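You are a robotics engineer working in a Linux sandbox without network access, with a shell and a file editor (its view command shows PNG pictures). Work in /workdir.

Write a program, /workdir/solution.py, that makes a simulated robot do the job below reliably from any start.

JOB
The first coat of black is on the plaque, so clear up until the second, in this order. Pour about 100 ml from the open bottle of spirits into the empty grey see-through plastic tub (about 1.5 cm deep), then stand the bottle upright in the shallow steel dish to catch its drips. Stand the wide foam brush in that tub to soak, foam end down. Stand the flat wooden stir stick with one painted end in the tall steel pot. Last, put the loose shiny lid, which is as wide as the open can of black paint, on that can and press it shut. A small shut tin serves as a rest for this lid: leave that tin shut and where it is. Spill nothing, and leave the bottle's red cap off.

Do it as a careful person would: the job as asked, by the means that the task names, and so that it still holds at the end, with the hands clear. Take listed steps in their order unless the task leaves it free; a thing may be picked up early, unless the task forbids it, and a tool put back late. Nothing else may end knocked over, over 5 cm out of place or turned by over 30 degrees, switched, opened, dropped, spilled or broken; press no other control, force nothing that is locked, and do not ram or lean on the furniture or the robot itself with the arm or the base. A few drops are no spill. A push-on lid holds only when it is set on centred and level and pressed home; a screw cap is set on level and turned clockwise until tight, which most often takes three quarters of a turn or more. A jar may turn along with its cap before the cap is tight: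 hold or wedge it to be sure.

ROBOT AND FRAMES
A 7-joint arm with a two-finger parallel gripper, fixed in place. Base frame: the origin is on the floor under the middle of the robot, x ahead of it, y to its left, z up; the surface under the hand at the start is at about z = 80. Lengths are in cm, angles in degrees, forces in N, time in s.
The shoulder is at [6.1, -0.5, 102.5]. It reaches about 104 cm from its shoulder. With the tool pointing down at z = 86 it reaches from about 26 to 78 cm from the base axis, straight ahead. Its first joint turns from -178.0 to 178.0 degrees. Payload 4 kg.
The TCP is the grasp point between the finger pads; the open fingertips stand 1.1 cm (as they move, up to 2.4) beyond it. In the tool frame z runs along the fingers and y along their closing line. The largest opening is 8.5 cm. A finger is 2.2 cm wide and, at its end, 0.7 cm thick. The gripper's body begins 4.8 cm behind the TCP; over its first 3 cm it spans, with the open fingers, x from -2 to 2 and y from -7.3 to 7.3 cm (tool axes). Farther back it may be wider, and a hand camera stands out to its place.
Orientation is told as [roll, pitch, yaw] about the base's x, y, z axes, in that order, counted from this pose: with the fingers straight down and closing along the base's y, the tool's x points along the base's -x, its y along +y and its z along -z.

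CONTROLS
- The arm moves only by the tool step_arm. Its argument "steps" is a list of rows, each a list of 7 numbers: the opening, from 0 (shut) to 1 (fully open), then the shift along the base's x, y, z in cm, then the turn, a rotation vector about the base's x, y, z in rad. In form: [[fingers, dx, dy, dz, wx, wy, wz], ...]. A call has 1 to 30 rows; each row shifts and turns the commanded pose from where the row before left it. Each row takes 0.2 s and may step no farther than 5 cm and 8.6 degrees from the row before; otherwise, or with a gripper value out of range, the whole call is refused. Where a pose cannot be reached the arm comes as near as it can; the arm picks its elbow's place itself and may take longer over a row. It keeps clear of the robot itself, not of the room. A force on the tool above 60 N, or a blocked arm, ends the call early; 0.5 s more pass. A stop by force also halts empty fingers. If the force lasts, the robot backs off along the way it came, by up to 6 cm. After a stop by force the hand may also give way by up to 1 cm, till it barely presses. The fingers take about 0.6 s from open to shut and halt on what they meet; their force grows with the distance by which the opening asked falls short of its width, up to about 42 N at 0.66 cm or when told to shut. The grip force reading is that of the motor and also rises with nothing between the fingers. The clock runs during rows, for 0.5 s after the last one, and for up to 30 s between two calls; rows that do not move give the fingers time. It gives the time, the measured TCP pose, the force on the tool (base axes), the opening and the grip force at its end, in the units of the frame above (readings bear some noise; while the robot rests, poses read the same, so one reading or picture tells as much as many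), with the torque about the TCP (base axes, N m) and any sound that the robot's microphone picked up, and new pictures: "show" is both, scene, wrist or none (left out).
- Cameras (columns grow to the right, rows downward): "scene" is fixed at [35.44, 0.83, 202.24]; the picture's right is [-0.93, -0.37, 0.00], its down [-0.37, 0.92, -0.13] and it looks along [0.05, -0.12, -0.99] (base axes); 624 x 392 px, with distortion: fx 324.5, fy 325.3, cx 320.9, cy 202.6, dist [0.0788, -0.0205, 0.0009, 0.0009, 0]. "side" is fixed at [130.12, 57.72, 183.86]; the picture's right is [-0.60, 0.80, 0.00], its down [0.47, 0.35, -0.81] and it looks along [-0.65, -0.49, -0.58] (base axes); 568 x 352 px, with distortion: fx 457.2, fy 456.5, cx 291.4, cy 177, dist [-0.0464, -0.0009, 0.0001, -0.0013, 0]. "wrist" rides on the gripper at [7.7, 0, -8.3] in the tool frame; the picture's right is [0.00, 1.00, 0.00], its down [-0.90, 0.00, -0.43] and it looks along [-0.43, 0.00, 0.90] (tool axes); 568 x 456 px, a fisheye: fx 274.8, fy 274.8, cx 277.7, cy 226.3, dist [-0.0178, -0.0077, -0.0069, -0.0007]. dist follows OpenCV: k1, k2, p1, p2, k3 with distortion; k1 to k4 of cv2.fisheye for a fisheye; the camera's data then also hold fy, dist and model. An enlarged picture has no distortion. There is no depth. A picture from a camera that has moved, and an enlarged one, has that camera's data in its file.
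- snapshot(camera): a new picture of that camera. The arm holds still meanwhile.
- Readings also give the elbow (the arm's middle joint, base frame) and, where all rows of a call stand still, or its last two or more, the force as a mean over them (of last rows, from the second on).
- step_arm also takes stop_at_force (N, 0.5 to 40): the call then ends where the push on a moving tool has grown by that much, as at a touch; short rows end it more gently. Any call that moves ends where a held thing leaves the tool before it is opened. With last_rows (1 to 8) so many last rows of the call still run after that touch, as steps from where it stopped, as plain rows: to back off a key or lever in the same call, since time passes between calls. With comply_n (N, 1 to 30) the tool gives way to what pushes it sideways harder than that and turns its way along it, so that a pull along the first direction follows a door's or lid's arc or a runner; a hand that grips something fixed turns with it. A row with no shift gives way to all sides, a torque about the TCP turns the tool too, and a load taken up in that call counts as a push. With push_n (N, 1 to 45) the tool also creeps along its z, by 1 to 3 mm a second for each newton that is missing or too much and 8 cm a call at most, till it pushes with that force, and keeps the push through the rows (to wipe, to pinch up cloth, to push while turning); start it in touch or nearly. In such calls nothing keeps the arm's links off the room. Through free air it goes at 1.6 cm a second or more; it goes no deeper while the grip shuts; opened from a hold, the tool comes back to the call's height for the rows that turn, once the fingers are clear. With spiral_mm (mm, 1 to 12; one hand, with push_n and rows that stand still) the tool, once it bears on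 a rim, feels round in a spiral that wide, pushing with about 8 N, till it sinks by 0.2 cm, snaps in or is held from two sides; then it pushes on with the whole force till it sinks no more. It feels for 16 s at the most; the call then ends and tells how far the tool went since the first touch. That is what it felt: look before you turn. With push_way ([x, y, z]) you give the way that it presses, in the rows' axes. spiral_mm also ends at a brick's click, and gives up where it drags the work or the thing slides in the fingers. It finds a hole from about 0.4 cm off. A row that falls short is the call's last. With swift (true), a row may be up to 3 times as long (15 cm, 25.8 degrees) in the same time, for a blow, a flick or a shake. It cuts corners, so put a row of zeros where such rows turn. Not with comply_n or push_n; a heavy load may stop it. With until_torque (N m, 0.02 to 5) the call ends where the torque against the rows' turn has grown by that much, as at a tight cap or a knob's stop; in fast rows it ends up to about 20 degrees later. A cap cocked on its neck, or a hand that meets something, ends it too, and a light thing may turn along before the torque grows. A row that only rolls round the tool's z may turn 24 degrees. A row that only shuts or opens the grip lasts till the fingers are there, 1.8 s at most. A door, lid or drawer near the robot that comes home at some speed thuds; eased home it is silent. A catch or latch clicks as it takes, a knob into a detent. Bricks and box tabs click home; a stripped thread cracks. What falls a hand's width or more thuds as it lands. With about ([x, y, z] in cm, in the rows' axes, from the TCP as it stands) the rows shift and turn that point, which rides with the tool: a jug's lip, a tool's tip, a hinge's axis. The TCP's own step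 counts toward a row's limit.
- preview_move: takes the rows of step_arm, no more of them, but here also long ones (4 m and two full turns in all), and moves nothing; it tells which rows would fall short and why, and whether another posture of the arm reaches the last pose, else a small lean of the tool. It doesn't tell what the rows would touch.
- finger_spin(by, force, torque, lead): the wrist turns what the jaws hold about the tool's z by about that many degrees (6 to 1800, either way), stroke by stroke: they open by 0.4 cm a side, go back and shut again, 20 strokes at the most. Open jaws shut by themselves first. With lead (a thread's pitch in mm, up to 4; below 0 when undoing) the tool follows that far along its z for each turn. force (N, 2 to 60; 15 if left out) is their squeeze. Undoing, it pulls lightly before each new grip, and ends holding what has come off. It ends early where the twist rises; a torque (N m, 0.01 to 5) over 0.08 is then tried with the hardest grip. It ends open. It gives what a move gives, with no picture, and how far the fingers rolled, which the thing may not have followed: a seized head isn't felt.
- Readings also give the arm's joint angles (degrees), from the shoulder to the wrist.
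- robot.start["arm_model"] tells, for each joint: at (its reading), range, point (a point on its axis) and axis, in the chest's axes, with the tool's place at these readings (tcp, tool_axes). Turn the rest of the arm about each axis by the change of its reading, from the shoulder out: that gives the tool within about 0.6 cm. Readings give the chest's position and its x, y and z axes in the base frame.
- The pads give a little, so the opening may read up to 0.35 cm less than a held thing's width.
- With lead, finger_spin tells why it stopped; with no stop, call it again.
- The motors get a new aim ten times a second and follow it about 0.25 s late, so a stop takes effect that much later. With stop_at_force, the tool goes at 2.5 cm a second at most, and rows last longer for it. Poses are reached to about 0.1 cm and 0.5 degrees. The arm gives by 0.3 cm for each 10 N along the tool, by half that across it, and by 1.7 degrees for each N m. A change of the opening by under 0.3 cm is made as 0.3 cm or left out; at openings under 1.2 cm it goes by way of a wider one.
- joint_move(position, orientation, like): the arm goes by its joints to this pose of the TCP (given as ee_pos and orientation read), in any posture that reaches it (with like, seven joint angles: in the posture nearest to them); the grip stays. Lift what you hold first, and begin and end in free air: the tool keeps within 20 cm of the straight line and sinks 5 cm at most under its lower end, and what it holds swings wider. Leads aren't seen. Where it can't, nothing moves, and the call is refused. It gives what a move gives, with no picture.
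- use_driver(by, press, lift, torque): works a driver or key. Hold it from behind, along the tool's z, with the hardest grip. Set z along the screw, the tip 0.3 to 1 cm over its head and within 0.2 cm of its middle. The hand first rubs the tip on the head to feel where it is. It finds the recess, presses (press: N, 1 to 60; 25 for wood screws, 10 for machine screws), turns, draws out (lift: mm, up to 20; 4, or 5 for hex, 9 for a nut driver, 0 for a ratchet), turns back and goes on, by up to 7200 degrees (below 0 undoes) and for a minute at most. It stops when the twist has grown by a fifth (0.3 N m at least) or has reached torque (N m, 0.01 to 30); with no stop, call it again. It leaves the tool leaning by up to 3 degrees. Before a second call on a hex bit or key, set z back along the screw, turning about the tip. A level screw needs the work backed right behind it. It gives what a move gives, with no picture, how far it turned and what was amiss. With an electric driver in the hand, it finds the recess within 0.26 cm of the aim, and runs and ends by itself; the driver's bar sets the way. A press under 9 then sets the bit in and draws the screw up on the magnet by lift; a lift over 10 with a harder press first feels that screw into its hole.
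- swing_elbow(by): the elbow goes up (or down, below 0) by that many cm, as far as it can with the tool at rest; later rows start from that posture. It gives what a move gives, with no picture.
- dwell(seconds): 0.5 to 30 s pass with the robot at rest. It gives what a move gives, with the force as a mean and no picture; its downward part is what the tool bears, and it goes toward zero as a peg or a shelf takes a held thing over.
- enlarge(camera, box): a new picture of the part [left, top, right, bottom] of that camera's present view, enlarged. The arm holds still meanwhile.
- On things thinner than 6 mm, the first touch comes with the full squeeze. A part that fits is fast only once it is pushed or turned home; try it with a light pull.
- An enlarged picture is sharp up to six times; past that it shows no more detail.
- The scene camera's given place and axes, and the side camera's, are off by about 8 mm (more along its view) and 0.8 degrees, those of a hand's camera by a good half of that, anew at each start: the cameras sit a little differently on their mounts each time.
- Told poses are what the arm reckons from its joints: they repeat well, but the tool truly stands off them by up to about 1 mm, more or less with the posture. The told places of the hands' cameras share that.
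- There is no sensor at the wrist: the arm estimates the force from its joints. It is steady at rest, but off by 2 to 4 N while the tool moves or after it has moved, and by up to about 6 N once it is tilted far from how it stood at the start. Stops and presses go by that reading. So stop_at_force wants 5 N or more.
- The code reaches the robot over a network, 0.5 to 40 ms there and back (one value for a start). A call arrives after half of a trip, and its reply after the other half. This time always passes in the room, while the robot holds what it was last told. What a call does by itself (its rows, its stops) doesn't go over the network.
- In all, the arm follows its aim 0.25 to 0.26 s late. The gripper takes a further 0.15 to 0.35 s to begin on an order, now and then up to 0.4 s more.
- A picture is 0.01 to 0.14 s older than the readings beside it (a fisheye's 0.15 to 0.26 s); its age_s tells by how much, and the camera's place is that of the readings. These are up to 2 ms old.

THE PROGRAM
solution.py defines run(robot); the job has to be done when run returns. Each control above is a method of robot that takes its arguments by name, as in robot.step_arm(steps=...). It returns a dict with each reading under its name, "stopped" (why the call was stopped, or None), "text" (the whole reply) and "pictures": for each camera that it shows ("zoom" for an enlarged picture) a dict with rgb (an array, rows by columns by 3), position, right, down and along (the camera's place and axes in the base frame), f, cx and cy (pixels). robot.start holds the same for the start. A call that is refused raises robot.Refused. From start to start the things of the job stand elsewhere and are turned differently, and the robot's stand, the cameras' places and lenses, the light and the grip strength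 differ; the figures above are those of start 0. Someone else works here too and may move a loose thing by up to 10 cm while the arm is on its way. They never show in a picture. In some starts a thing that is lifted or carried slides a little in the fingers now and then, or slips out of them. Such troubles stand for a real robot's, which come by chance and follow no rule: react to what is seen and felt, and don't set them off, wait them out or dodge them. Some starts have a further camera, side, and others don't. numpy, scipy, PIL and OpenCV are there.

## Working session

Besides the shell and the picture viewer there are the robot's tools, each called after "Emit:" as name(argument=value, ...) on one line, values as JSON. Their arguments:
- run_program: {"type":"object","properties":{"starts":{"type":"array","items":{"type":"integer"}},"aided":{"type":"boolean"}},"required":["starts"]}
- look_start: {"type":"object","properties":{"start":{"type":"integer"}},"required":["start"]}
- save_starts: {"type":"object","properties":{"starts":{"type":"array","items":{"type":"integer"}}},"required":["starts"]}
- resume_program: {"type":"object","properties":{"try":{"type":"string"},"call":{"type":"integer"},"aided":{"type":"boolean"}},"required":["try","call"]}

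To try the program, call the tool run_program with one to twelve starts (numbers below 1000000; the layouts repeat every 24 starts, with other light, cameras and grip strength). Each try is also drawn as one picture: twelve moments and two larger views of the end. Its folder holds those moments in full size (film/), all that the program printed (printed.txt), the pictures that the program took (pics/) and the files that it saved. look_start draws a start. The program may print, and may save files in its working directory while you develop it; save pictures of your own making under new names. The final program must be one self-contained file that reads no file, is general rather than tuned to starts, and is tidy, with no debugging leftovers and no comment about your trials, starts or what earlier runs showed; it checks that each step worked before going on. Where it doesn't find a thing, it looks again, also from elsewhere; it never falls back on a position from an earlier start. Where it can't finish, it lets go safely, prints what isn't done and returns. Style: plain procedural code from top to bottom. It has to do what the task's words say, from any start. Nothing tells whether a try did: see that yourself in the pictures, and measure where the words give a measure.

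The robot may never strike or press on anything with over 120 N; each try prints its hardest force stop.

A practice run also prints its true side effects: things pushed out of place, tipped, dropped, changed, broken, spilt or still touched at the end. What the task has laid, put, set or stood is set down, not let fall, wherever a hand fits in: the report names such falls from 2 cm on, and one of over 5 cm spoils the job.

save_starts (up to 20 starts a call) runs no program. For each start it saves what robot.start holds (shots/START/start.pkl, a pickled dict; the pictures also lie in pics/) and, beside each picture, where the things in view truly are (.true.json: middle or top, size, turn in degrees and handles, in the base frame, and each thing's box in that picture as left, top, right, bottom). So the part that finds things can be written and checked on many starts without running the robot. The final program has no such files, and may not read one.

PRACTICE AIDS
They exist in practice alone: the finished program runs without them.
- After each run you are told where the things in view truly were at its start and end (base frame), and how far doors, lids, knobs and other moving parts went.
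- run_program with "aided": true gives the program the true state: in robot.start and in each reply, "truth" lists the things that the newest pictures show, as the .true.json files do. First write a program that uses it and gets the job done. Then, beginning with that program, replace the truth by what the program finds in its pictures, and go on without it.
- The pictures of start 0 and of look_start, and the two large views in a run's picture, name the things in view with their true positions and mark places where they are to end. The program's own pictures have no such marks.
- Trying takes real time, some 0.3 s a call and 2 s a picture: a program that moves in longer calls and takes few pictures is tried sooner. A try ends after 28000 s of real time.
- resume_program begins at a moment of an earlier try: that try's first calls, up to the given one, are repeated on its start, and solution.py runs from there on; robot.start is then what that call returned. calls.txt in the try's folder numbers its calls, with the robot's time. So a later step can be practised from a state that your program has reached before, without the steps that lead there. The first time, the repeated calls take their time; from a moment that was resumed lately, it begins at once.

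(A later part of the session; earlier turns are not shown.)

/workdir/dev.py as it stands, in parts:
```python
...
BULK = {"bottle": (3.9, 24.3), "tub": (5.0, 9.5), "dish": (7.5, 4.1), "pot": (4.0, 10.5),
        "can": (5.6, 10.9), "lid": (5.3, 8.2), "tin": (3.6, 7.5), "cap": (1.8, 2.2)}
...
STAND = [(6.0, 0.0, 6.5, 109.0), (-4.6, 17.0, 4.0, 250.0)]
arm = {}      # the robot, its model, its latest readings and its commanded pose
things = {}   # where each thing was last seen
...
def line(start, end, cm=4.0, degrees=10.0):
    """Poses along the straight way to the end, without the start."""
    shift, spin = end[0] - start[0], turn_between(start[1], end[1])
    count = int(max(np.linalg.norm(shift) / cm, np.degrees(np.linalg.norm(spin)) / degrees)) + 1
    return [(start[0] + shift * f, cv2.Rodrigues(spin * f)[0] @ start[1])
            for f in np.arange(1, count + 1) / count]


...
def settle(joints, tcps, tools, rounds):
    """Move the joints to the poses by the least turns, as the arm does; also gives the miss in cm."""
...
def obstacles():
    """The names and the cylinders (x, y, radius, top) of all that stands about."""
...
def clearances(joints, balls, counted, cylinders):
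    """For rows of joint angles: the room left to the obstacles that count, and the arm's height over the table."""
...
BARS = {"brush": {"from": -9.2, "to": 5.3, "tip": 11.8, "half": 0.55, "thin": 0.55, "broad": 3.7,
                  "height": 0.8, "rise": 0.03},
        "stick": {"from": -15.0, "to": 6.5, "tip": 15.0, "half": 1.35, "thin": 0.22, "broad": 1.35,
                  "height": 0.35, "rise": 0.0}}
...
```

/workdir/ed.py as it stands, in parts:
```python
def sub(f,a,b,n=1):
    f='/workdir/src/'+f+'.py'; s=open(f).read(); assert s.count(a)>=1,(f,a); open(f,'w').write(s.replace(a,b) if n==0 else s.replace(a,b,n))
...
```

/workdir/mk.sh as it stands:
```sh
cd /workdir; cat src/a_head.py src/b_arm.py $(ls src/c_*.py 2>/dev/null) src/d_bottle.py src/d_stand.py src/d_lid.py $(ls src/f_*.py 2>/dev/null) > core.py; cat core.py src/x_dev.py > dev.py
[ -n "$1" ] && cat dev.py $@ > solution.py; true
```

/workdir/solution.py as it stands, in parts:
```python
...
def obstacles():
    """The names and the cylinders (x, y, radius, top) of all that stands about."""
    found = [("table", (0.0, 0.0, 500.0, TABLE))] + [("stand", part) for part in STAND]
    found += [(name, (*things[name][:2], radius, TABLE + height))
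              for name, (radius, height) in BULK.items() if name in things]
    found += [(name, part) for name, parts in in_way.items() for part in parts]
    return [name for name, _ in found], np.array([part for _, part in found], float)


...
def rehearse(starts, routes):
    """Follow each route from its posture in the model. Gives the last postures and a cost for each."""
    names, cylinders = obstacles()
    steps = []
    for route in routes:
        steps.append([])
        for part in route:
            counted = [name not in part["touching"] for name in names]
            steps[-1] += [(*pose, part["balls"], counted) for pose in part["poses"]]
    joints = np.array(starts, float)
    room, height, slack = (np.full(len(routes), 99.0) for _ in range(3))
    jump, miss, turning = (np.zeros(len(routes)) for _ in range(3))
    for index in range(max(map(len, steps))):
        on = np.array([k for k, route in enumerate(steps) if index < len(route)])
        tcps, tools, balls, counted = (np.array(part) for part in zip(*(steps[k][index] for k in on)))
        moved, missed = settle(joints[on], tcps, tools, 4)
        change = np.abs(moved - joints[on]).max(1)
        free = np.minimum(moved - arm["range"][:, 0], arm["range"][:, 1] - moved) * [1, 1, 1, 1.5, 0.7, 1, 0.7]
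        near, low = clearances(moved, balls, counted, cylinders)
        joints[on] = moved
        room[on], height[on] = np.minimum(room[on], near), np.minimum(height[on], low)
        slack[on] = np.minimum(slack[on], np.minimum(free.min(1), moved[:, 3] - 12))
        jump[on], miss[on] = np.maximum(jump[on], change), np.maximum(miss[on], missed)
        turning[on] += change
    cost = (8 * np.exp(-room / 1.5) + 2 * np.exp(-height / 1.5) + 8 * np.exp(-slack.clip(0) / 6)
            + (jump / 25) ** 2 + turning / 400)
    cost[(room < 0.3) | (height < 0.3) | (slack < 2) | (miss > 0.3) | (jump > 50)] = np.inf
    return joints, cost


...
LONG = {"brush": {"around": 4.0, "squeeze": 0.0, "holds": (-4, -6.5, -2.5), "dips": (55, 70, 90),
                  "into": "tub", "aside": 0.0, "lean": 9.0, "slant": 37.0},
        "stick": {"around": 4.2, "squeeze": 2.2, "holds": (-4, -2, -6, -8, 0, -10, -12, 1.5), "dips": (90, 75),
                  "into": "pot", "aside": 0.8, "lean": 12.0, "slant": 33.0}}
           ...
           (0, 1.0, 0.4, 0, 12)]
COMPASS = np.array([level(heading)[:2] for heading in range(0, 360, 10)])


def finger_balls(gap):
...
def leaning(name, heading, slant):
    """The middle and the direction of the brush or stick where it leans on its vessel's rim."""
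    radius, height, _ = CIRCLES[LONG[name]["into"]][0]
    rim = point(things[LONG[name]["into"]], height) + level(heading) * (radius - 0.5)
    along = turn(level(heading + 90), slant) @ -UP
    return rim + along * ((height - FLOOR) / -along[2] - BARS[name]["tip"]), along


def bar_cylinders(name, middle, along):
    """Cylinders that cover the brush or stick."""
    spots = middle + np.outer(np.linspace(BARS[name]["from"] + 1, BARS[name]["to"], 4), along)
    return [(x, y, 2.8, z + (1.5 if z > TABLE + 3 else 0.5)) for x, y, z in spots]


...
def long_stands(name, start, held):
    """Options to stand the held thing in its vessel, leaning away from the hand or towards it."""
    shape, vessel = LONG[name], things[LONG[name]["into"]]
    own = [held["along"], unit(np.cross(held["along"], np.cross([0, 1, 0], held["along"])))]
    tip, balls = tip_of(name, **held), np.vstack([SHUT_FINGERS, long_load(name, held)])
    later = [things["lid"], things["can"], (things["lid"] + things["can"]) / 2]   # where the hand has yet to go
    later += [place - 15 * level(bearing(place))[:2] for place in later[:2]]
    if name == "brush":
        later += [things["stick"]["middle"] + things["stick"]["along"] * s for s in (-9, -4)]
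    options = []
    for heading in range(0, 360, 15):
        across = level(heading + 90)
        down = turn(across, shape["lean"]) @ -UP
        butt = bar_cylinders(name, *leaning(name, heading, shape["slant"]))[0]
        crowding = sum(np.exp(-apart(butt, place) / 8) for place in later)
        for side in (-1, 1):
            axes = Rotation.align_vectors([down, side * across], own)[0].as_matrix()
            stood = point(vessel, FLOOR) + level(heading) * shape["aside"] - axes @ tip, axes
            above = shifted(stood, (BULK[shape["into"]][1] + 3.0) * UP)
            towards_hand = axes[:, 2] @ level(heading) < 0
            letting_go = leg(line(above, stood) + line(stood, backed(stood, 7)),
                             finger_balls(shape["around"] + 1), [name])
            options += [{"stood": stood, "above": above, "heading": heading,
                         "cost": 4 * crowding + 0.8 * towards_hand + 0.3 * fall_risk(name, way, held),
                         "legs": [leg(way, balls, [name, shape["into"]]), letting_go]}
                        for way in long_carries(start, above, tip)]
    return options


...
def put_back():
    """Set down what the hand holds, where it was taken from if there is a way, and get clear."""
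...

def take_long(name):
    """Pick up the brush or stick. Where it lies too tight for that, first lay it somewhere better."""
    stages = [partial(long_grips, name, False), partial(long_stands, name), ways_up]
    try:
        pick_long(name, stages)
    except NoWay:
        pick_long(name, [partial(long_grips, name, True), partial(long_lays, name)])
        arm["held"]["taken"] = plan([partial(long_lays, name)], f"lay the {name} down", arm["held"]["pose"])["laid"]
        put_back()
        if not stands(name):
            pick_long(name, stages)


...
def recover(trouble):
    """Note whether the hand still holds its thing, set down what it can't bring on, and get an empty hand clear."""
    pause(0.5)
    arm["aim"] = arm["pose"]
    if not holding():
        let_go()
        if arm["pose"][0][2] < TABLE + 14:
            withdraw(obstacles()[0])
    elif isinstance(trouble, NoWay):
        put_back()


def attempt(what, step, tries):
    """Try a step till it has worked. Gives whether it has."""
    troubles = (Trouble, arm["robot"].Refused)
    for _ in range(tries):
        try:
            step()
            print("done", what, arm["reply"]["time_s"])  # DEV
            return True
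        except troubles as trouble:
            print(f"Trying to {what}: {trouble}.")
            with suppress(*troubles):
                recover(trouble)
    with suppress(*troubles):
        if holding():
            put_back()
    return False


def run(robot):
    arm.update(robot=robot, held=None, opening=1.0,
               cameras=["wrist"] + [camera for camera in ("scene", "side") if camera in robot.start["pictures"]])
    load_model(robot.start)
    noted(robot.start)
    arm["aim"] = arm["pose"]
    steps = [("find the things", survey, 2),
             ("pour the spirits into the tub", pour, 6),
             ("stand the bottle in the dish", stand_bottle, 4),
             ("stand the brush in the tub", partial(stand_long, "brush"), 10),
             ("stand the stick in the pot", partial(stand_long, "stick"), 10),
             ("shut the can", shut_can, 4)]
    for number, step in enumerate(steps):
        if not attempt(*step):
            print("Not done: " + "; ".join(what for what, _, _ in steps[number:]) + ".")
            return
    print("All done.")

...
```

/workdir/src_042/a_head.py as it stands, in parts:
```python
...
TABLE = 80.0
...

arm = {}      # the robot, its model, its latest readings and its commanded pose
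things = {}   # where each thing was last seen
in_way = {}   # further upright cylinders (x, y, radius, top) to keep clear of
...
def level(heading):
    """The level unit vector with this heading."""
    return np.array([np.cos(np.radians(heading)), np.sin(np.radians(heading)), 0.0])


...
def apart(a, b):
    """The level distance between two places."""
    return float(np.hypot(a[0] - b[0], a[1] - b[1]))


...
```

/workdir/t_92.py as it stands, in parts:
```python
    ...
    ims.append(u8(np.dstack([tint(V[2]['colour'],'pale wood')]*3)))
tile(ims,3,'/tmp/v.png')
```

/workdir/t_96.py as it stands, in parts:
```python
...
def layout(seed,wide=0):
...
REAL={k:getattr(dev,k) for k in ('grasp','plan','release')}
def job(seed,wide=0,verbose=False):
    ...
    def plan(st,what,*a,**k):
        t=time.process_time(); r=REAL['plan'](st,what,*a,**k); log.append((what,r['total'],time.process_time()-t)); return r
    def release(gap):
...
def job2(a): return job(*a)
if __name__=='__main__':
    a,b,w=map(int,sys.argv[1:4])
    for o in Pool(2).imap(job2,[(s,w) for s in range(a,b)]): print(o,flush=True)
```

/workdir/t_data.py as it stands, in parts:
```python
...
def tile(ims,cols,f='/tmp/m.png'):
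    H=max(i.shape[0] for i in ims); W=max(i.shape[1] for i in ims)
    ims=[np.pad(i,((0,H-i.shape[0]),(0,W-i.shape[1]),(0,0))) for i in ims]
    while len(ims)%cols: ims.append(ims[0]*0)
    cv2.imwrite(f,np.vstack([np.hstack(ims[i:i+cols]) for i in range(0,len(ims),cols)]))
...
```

```bash
sleep 300; cd /workdir; wc -l t96.txt; grep -v "^[0-9]* OK  [a-z0-9 ]*[0-9] $" t96.txt | sed 's/| Not done.*//' | cut -c1-230
```

```text
160 t96.txt
7 OK  cpu32 bottle4 brush5 brush9 stick20 lid9 laid brush
13 OK  cpu33 bottle11 brush4 brush7 stick13 lid7 laid brush
15 BAD cpu27 bottle7 brush12 stick10 Trying to shut the can: no clear way to take the lid. 
33 BAD cpu0  Trying to pour the spirits into the tub: no clear way to take the bottle. 
35 OK  cpu15 bottle4 brush5 brush12 stick15 lid8 laid brush
37 BAD cpu22 bottle8 brush9 stick7 Trying to shut the can: no clear way to take the lid. 
52 BAD cpu24 bottle3 brush10 stick8 Trying to shut the can: no clear way to take the lid. 
66 OK  cpu20 bottle3 brush11 stick7 stick6 lid7 laid stick
77 OK  cpu31 bottle3 brush9 brush8 stick8 lid8 laid brush
79 OK  cpu20 bottle5 brush4 brush10 stick9 lid6 laid brush
86 OK  cpu23 bottle5 brush11 brush12 stick7 lid6 laid brush
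92 BAD cpu5 bottle5 Trying to stand the brush in the tub: no clear way to take the brush. 
96 BAD cpu4 bottle5 Trying to stand the brush in the tub: no clear way to take the brush. 
97 OK  cpu22 bottle6 brush8 brush9 stick8 lid6 laid brush
107 BAD cpu19 bottle5 brush10 stick8 Trying to shut the can: no clear way to take the lid. 
117 OK  cpu26 bottle6 brush6 brush9 stick7 lid6 laid brush
130 OK  cpu26 bottle4 brush4 brush8 stick7 lid7 laid brush
141 OK  cpu34 bottle4 brush4 brush10 stick9 lid6 laid brush
```

```bash
cd /workdir && cat > t_97.py <<'E'
from t_96 import *
def drawlay(seed,wide=0,state=True):
    T,B,boards,tt=layout(seed,wide)
    if state: r=job(seed,wide)
    im=np.full((420,400,3),255,np.uint8); sc=2.8; px=lambda p:(int(200-(p[1]+8)*sc),int(340-p[0]*sc))
    for c in boards+tt+STAND: cv2.circle(im,px(c),int(c[2]*sc),(170,170,170),1)
    for k,p in T.items():
        if k=='tin': continue
        cv2.circle(im,px(p),int(BULK[k][0]*sc),(0,0,0),1); cv2.putText(im,k[:3],(px(p)[0]-10,px(p)[1]+3),0,.35,(0,0,200),1)
    for S,col in ((B,(0,160,220)),({k:(things[k]['middle'],things[k]['along']) for k in B if k in things},(0,160,0))):
        for k,(m,a) in S.items():
            b=BARS[k]; cv2.line(im,px(m+a*b['from']),px(m+a*b['to']),col,max(1,int(2*b['half']*sc))); cv2.line(im,px(m+a*(b['to']+2)),px(m+a*(b['tip']-2)),(60,60,60),int(b['broad']*1.5*sc))
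    cv2.putText(im,str(seed),(5,15),0,.5,(0,0,0),1); return im
if __name__=='__main__':
    from t_data import tile
    w=int(sys.argv[1]); tile(Pool(2).starmap(drawlay,[(int(s),w) for s in sys.argv[2:]]),4,'/tmp/v.png')
E
export OMP_NUM_THREADS=1 OPENBLAS_NUM_THREADS=1; python3 t_97.py 0 15 37 52 107 33 92 96 7
```

```text
(no output)
```

View /tmp/v.png

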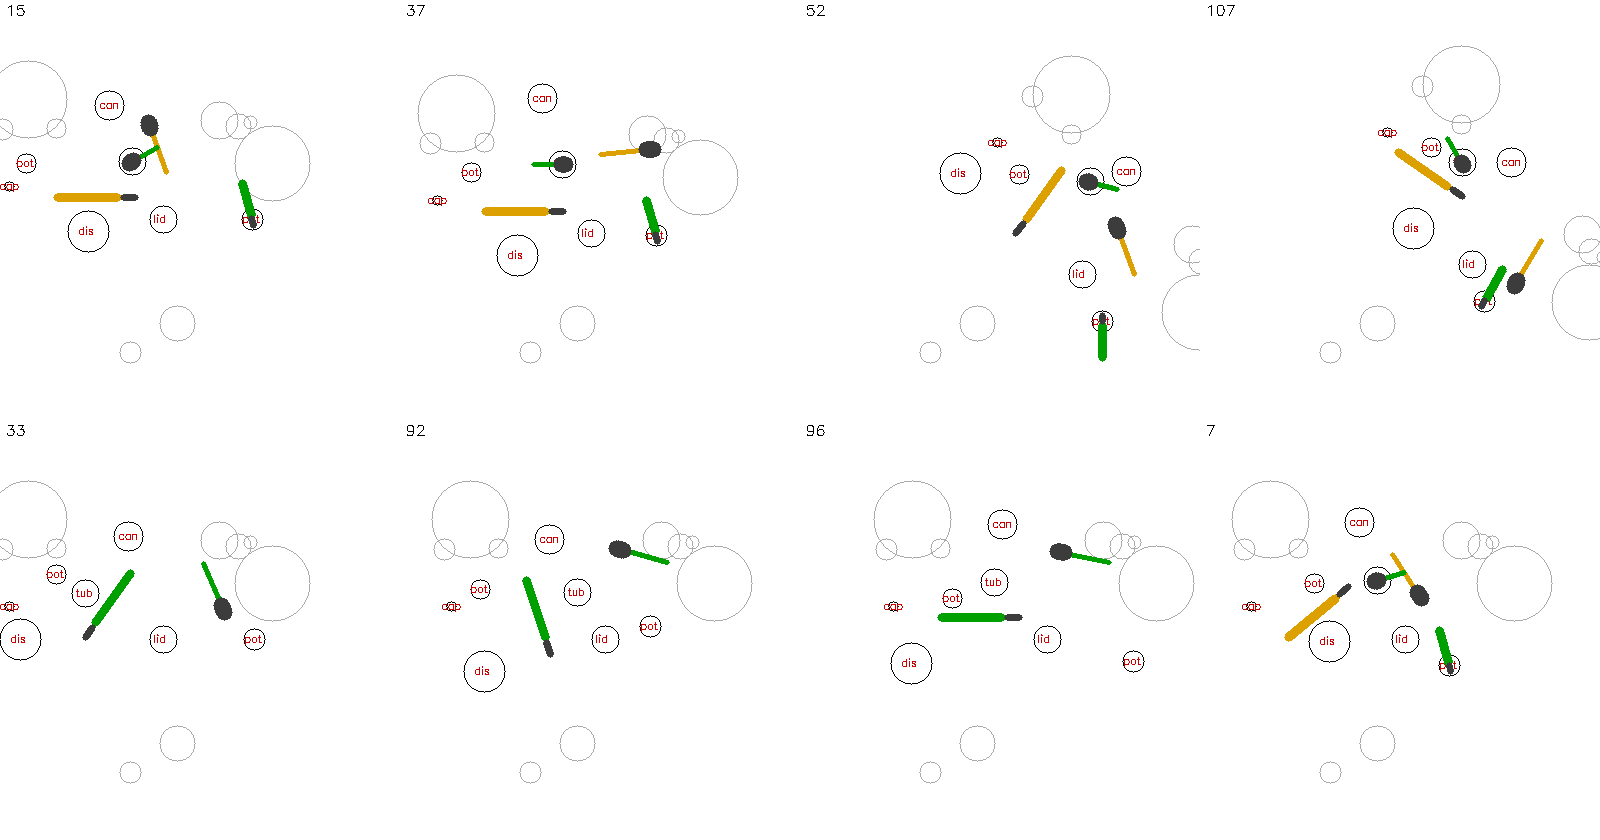

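```bash
cd /workdir && cat > t_98.py <<'E'
from t_96 import *
import collections
def trace(seed,wide=0):
    out=[]; realreh=dev.rehearse; hist=[]
    def reh(starts,routes):
        r=realreh(starts,routes); hist.append((starts,routes,r[1],obstacles())); return r
    realplan=REAL['plan']
    def plan(st,what,*a,**k):
        hist.clear()
        try: return realplan(st,what,*a,**k)
        except NoWay:
            if what.startswith('look'): raise
            s=f'{seed} {what}: stages '+' '.join(f'{np.isfinite(h[2]).sum()}/{len(h[2])}' for h in hist)
            starts,routes,_,(names,cyl)=hist[-1]; why=collections.Counter(); near=[]
            pick=np.random.default_rng(0).permutation(len(routes))[:140]
            for i in pick:
                q=np.array([starts[i]],float); bad={}
                for li,part in enumerate(routes[i]):
                    for p in part['poses']:
                        q2,miss=settle(q,p[0][None],p[1][None],4); jump=np.abs(q2-q).max(); q=q2
                        free=np.minimum(q-arm['range'][:,0],arm['range'][:,1]-q)[0]*[1,1,1,1.5,.7,1,.7]
                        def add(k,v): bad[k]=min(bad.get(k,99),v)
                        if miss[0]>.3: add('miss',-miss[0])
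                        if free.min()<2: add(f'J{free.argmin()+1}',free.min()/5-.4)
                        if q[0,3]<14: add('stretch',-1)
                        if jump>50: add('jump',-2)
                        for nm in set(names)-set(part['touching']):
                            r,h=clearances(q,part['balls'][None],[n==nm for n in names],cyl)
                            if r[0]<.3: add(f'{nm}@{li}',r[0]-.3)
                        if h[0]<.3: add('height',h[0]-.3)
                why['+'.join(sorted(bad))]+=1; near.append((sum(bad.values()),int(i),{k:round(float(v),1) for k,v in bad.items()}))
            s+=f'\n     {why.most_common(4)}\n     {[n[1:] for n in sorted(near,key=lambda n:-n[0])[:5]]}'
            if not any(o.split(':')[0]==s.split(':')[0] and o.split('\n')[0]==s.split('\n')[0] for o in out): out.append(s)
            raise
    dev.rehearse=reh; REAL['plan']=plan
    oldatt=dev.attempt; dev.attempt=lambda w,s,t: oldatt(w,s,1)
    r=job(seed,wide); dev.rehearse=realreh; REAL['plan']=realplan; dev.attempt=oldatt
    return '\n'.join(out+[r[:60]])
if __name__=='__main__':
    w=int(sys.argv[1])
    for o in Pool(2).starmap(trace,[(int(s),w) for s in sys.argv[2:]],1): print(o)
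E
export OMP_NUM_THREADS=1 OPENBLAS_NUM_THREADS=1; timeout 570 python3 t_98.py 0 15 37 52 107 33 92 96 7 13 35
```

```text
15 take the lid: stages 18/136 0/468
     [('bottle@0+bottle@1', 11), ('J7+bottle@0+bottle@1', 10), ('brush@0+brush@1+brush@2+tub@0', 4), ('brush@0+brush@1+brush@2', 4)]
     [(408, {'tub@0': -0.2}), (136, {'tub@0': -0.2}), (137, {'tub@0': -0.2}), (446, {'bottle@1': -0.6}), (329, {'bottle@1': -0.6})]
15 BAD cpu33 bottle7 brush12 stick10 Trying to shut the can:
37 take the lid: stages 12/136 0/468
     [('J7+stick@0+stick@1', 17), ('stick@0+stick@1', 13), ('J5+bottle@0+brush@0+brush@1+brush@2+stick@0', 5), ('brush@1+tub@0', 4)]
     [(255, {'stick@0': -0.9, 'tub@0': -0.2}), (216, {'stick@0': -1.1, 'tub@0': -0.2}), (99, {'tub@0': -0.2, 'brush@1': -1.1}), (412, {'tub@0': -0.2, 'brush@1': -1.1}), (451, {'tub@0': -0.2, 'brush@1': -1.1})]
37 BAD cpu34 bottle8 brush9 stick7 Trying to shut the can: n
52 take the lid: stages 32/136 0/468
     [('brush@0+brush@1+brush@2', 31), ('J5+brush@0+brush@1+brush@2', 14), ('brush@0+brush@1', 8), ('J6+brush@0+brush@1+brush@2+stand@0', 7)]
     [(320, {'brush@1': -1.3}), (436, {'brush@1': -1.3}), (124, {'brush@1': -1.3}), (164, {'brush@1': -1.3}), (358, {'brush@1': -1.3})]
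52 BAD cpu26 bottle3 brush10 stick8 Trying to shut the can: 
107 take the lid: stages 0/136
     [('bottle@0+bottle@1+dish@0+dish@1', 18), ('pot@0+pot@1+stick@0+stick@1', 12), ('J4', 12), ('J6+bottle@0+bottle@1+brush@0+brush@1+tub@0+tub@1', 8)]
     [(81, {'J4': -0.1}), (80, {'J4': -0.1}), (54, {'J4': -0.1}), (55, {'J4': -0.2}), (84, {'pot@1': -0.3})]
107 BAD cpu21 bottle5 brush10 stick8 Trying to shut the can:
33 take the bottle: stages 0/30
     [('tub@1', 15), ('J6+miss', 6), ('miss', 2), ('J4+miss+stretch', 2)]
     [(7, {'tub@1': -0.2}), (6, {'tub@1': -0.2}), (9, {'tub@1': -1.0}), (8, {'tub@1': -1.0}), (11, {'tub@1': -1.6})]
33 BAD cpu0  Trying to pour the spirits into the tub: no cle
92 take the brush: stages 0/36
     [('J4+miss+stretch', 12), ('J4+miss+stretch+turntable@1', 7), ('miss', 6), ('J4+J5+miss+stretch', 6)]
     [(20, {'miss': -2.8, 'J4': -7.0, 'stretch': -1.0}), (22, {'miss': -2.8, 'J4': -7.0, 'stretch': -1.0}), (10, {'miss': -2.6, 'J4': -7.8, 'stretch': -1.0}), (8, {'miss': -2.6, 'J4': -7.8, 'stretch': -1.0}), (23, {'miss': -3.3, 'J5': -1.2, 'J4': -7.0, 'stretch': -1.0})]
92 take the brush: stages 0/252
     [('J4+miss+stretch', 84), ('miss', 13), ('J4+miss+stretch+turntable@1', 9), ('J4+stretch', 7)]
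     [(223, {'stretch': -1.0}), (221, {'stretch': -1.0, 'height': -0.1}), (249, {'stretch': -1.0, 'height': -0.1}), (241, {'J4': -0.9, 'stretch': -1.0}), (213, {'J4': -0.9, 'stretch': -1.0})]
92 BAD cpu7 bottle5 Trying to stand the brush in the tub: no
96 take the brush: stages 0/36
     [('miss', 30), ('J5+miss', 6)]
     [(34, {'miss': -30.8}), (32, {'miss': -30.8}), (10, {'miss': -31.2}), (8, {'miss': -31.2}), (35, {'miss': -30.8, 'J5': -0.9})]
96 take the brush: stages 0/252
     [('miss', 60), ('J4+miss+stretch', 52), ('J4+height+miss+stretch', 12), ('J5+miss', 4)]
     [(249, {'miss': -1.0, 'J4': -3.6, 'stretch': -1.0, 'height': -0.1}), (223, {'miss': -0.8, 'J4': -5.2, 'stretch': -1.0}), (221, {'miss': -0.8, 'J4': -5.1, 'stretch': -1.0, 'height': -0.1}), (195, {'miss': -0.7, 'J4': -5.6, 'stretch': -1.0}), (193, {'miss': -0.7, 'J4': -5.6, 'stretch': -1.0, 'height': -0.1})]
96 BAD cpu7 bottle5 Trying to stand the brush in the tub: no
7 take the brush: stages 0/36
     [('J6+miss', 12), ('J4+miss+stretch+tub@1', 10), ('tub@1', 6), ('J5+tub@1', 6)]
     [(20, {'tub@1': -1.5}), (22, {'tub@1': -1.5}), (32, {'tub@1': -1.5}), (34, {'tub@1': -1.5}), (8, {'tub@1': -1.9})]
7 OK  cpu24 bottle4 brush5 brush9 stick20 lid9 laid brush
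13 take the brush: stages 0/36
     [('tub@1', 18), ('J5+tub@1', 6), ('J4+J6+stretch+tub@1', 4), ('J6+tub@1', 4)]
     [(34, {'tub@1': -0.8}), (32, {'tub@1': -0.8}), (33, {'J5': -1.1, 'tub@1': -0.8}), (35, {'J5': -1.1, 'tub@1': -0.8}), (10, {'tub@1': -2.0})]
13 OK  cpu33 bottle11 brush4 brush7 stick13 lid7 laid brush
35 take the brush: stages 0/36
     [('miss', 12), ('J6+miss', 6), ('J5+J6+miss', 6), ('J4+miss+stretch', 4)]
     [(34, {'miss': -4.4, 'stretch': -1.0, 'J4': -0.9}), (35, {'miss': -4.2, 'J5': -1.2, 'stretch': -1.0}), (33, {'miss': -11.0, 'J5': -1.2, 'stretch': -1.0}), (10, {'miss': -7.3, 'J4': -7.4, 'stretch': -1.0}), (11, {'miss': -7.3, 'J5': -1.1, 'J4': -7.4, 'stretch': -1.0})]
35 OK  cpu20 bottle4 brush5 brush12 stick15 lid8 laid brush
```

```bash
cd /workdir && python3 - <<'E'
from ed import *
sub('b_arm','''    """The names and the cylinders (x, y, radius, top) of all that stands about."""
    found = [("table", (0.0, 0.0, 500.0, TABLE))] + [("stand", part) for part in STAND]
    found += [(name, (*things[name][:2], radius, TABLE + height))
              for name, (radius, height) in BULK.items() if name in things]
    found += [(name, part) for name, parts in in_way.items() for part in parts]
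    return [name for name, _ in found], np.array([part for _, part in found], float)
''','''    """The names and the cylinders (x, y, radius, top) of all that stands about, the loose things less the leeway."""
    loose = [(name, (*things[name][:2], radius, TABLE + height))
             for name, (radius, height) in BULK.items() if name in things]
    loose += [(name, part) for name, parts in in_way.items() for part in parts]
    found = [("table", (0.0, 0.0, 500.0, TABLE))] + [("stand", part) for part in STAND]
    found += [(name, part - arm["leeway"] * np.array([0, 0, 1, 1])) for name, part in loose]
    return [name for name, _ in found], np.array([part for _, part in found], float)
''')
sub('b_arm','''np.minimum(free.min(1), moved[:, 3] - 12))''','''np.minimum(free.min(1), moved[:, 3] - 12 + 4 * arm["leeway"]))''')
sub('b_arm','''(slack < 2) |''','''(slack < 2 - arm["leeway"]) |''')
sub('a_head','''arm = {}      # the robot, its model, its latest readings and its commanded pose
''','''# The robot, its model, its readings and its commanded pose; the leeway is how much of its margins it may use up.
arm = {"leeway": 0.0}
''')
sub('f_2steps','''    elif isinstance(trouble, NoWay):
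        put_back()
''','''    elif isinstance(trouble, NoWay):
        put_back()
''')
sub('f_2steps','''    """Try a step till it has worked. Gives whether it has."""
    troubles = (Trouble, arm["robot"].Refused)
''','''    """Try a step till it has worked, with slimmer margins where it finds no way. Gives whether it has."""
    troubles, arm["leeway"] = (Trouble, arm["robot"].Refused), 0.0
''')
sub('f_2steps','''            with suppress(*troubles):
                recover(trouble)
''','''            arm["leeway"] = min(arm["leeway"] + 0.6 * isinstance(trouble, NoWay), 1.8)
            with suppress(*troubles):
                recover(trouble)
''')
sub('f_2steps','''("shut the can", shut_can, 4)''','''("shut the can", shut_can, 6)''')
sub('f_2steps','''("stand the bottle in the dish", stand_bottle, 4)''','''("stand the bottle in the dish", stand_bottle, 6)''')
sub('d_stand','''COMPASS = np.array([level(heading)[:2] for heading in range(0, 360, 10)])
''','''COMPASS = np.array([level(heading)[:2] for heading in range(0, 360, 10)])
hindrance = dict.fromkeys(range(0, 360, 30), 0.0)   # by heading, how much a thing leaning so is in the lid's way
''')
sub('d_stand','''        crowding = sum(np.exp(-apart(butt, place) / 8) for place in later)
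''','''        crowding = (4 * sum(np.exp(-apart(butt, place) / 8) for place in later)
                    + np.interp(heading, list(hindrance), list(hindrance.values()), period=360))
''')
sub('d_stand','''"cost": 4 * crowding + 0.8''','''"cost": crowding + 0.8''')
sub('f_2steps','''def take_long(name):
    """Pick up the brush or stick. Where it lies too tight for that, first lay it somewhere better."""
''','''def weigh_leans(name):
    """Work out how hard it would be to bring the lid to the can, for each way that the brush or stick may lean."""
    lying, costs = in_way[name], {}
    for heading in hindrance:
        in_way[name], costs[heading] = bar_cylinders(name, *leaning(name, heading, LONG[name]["slant"])), 99.0
        with suppress(NoWay):
            costs[heading] = plan([lid_grips, lid_sets], "take the lid", anew=True)["total"]
    in_way[name] = lying
    hindrance.update({heading: min(cost - min(costs.values()), 15.0) for heading, cost in costs.items()})
    print("hindrance", np.round(list(hindrance.values())))  # DEV


def take_long(name):
    """Pick up the brush or stick. Where it lies too tight for that, first lay it somewhere better."""
    weigh_leans(name)
''')
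E
sed -n 18,34p src/a_head.py; sh mk.sh src/e19.py; cp final_042.py solution.py
python3 - <<'E'
s=open('/workdir/t_96.py').read()
s=s.replace("log.append((what,r['total'],time.process_time()-t)); return r","log.append(('x' if len(st)==2 and what=='take the lid' else what,r['total'],time.process_time()-t)); return r")
s=s.replace("""    a,b,w=map(int,sys.argv[1:4])
    for o in Pool(2).imap(job2,[(s,w) for s in range(a,b)])""","""    w=int(sys.argv[1]); S=range(*map(int,sys.argv[2].split(':'))) if ':' in sys.argv[2] else map(int,sys.argv[2:])
    for o in Pool(2).imap(job2,[(s,w) for s in S])""")
open('/workdir/t_96.py','w').write(s)
E
export OMP_NUM_THREADS=1 OPENBLAS_NUM_THREADS=1; timeout 570 python3 t_96.py 0 15 37 52 107 33 92 7 0 1 2 | cut -c1-250
```

```text
TOOL_DOWN = np.diag([-1.0, 1.0, -1.0])
WRIST_BACK = 31.0   # from the TCP to the wrist's middle

# Radius and height of the room that each round thing takes up.
BULK = {"bottle": (3.9, 24.3), "tub": (5.0, 9.5), "dish": (7.5, 4.1), "pot": (4.0, 10.5),
        "can": (5.6, 10.9), "lid": (5.3, 8.2), "tin": (3.6, 7.5), "cap": (1.8, 2.2)}
# The robot's own column and the pole of its stand: x, y, radius, top.
STAND = [(6.0, 0.0, 6.5, 109.0), (-4.6, 17.0, 4.0, 250.0)]

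# The robot, its model, its readings and its commanded pose; the leeway is how much of its margins it may use up.
arm = {"leeway": 0.0}
things = {}   # where each thing was last seen
in_way = {}   # further upright cylinders (x, y, radius, top) to keep clear of


class Trouble(Exception):
    """A step cannot go on as planned."""
15 OK  cpu52 bottle7 brush14 stick11 lid7 
37 OK  cpu72 bottle8 brush9 stick11 lid10 
52 OK  cpu61 bottle3 brush11 stick8 lid8 
107 OK  cpu29 bottle5 brush10 stick8 lid12 Trying to shut the can: no clear way to take the lid.
33 OK  cpu63 bottle8 brush10 stick8 lid7 Trying to pour the spirits into the tub: no clear way to take the bottle.
92 OK  cpu93 bottle5 brush19 brush8 stick9 lid10 Trying to stand the brush in the tub: no clear way to take the brush. | laid brush
7 OK  cpu49 bottle4 brush5 brush9 stick21 lid9 laid brush
0 OK  cpu61 bottle4 brush10 stick6 lid9 
1 OK  cpu55 bottle3 brush8 stick5 lid6 
2 OK  cpu56 bottle5 brush10 stick8 lid6 
```

```bash
cd /workdir && ls && cat fin.sh && wc -l src/*.py final.py solution.py
```

```text
__pycache__
boards.pkl
cal.pkl
cal2.pkl
core.py
dev.py
dump.py
dump2.py
ed.py
expo.pkl
fake.py
fin.sh
final.py
final_038.py
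final_042.py
layouts.pkl
mk.sh
mm.py
mont.py
pics
runs
shots
solution.py
src
src_027
src_033
src_038
src_042
start0
sum.sh
sum2.sh
sum3.sh
surv.pkl
t91.txt
t96.txt
t_1.py
t_10.py
t_11.py
t_12.py
t_13.py
t_14.py
t_15.py
t_16.py
t_2.py
t_20.py
t_21.py
t_22.py
t_23.py
t_24.py
t_3.py
t_30.py
t_31.py
t_4.py
t_40.py
t_41.py
t_42.py
t_5.py
t_50.py
t_51.py
t_52.py
t_6.py
t_60.py
t_61.py
t_62.py
t_63.py
t_64.py
t_65.py
t_66.py
t_67.py
t_68.py
t_7.py
t_70.py
t_71.py
t_72.py
t_73.py
t_74.py
t_75.py
t_76.py
t_8.py
t_80.py
t_81.py
t_82.py
t_83.py
t_84.py
t_85.py
t_86.py
t_9.py
t_90.py
t_91.py
t_92.py
t_93.py
t_94.py
t_95.py
t_96.py
t_97.py
t_98.py
t_data.py
t_level.py
t_m.py
t_plan.py
t_run.py
t_tr.py
why.py
cd /workdir; sh mk.sh; grep -v "# DEV$" core.py | cat -s > /tmp/f.py; python - <<'PY'
import re,ast
s=open('/workdir/core.py').read()
s=''.join(l for l in s.splitlines(True) if not l.rstrip().endswith('# DEV'))
s=re.sub(r'\n{4,}','\n\n\n',s)
open('/workdir/final.py','w').write(s)
t=ast.parse(s); names=[n.id for n in ast.walk(t) if isinstance(n,ast.Name) and isinstance(n.ctx,ast.Load)]
top=[n.name for n in t.body if isinstance(n,(ast.FunctionDef,ast.ClassDef))]+[x.id for n in t.body if isinstance(n,ast.Assign) for g in n.targets for x in ast.walk(g) if isinstance(x,ast.Name)]
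top+=[(a.asname or a.name) for n in t.body if isinstance(n,(ast.Import,ast.ImportFrom)) for a in n.names]
print('unused',[n for n in top if n not in names and n!='run'])
for f in ast.walk(t):
    if isinstance(f,ast.FunctionDef):
        st={n.id for n in ast.walk(f) if isinstance(n,ast.Name) and isinstance(n.ctx,ast.Store)}|{a.arg for a in f.args.args}
        ld={n.id for n in ast.walk(f) if isinstance(n,ast.Name) and isinstance(n.ctx,ast.Load)}
        if st-ld-{'_'}: print('unused in',f.name,st-ld-{'_'})
        if (st-{'_'})&set(top): print('shadows in',f.name,st&set(top))
L=s.splitlines(); print(len(L),'lines; long:',[(i+1,len(l)) for i,l in enumerate(L) if len(l)>120])
PY
   129 src/a_head.py
   327 src/b_arm.py
   115 src/c_1cam.py
    93 src/c_2round.py
   154 src/c_3find.py
   222 src/c_4long.py
    43 src/c_5held.py
    61 src/d_bottle.py
    76 src/d_lid.py
   152 src/d_stand.py
    19 src/e1.py
    27 src/e10.py
    19 src/e11.py
    35 src/e12.py
    14 src/e13.py
    25 src/e14.py
    15 src/e15.py
     6 src/e16.py
    31 src/e17.py
    25 src/e18.py
    21 src/e19.py
    29 src/e2.py
    26 src/e20.py
    29 src/e21.py
    21 src/e22.py
    14 src/e3.py
    33 src/e4.py
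    23 src/e5.py
    30 src/e6.py
    18 src/e7.py
    22 src/e8.py
    19 src/e9.py
   236 src/f_1look.py
   539 src/f_2steps.py
    96 src/x_base.py
    99 src/x_dev.py
  2091 final.py
  2091 solution.py
  7025 total
```

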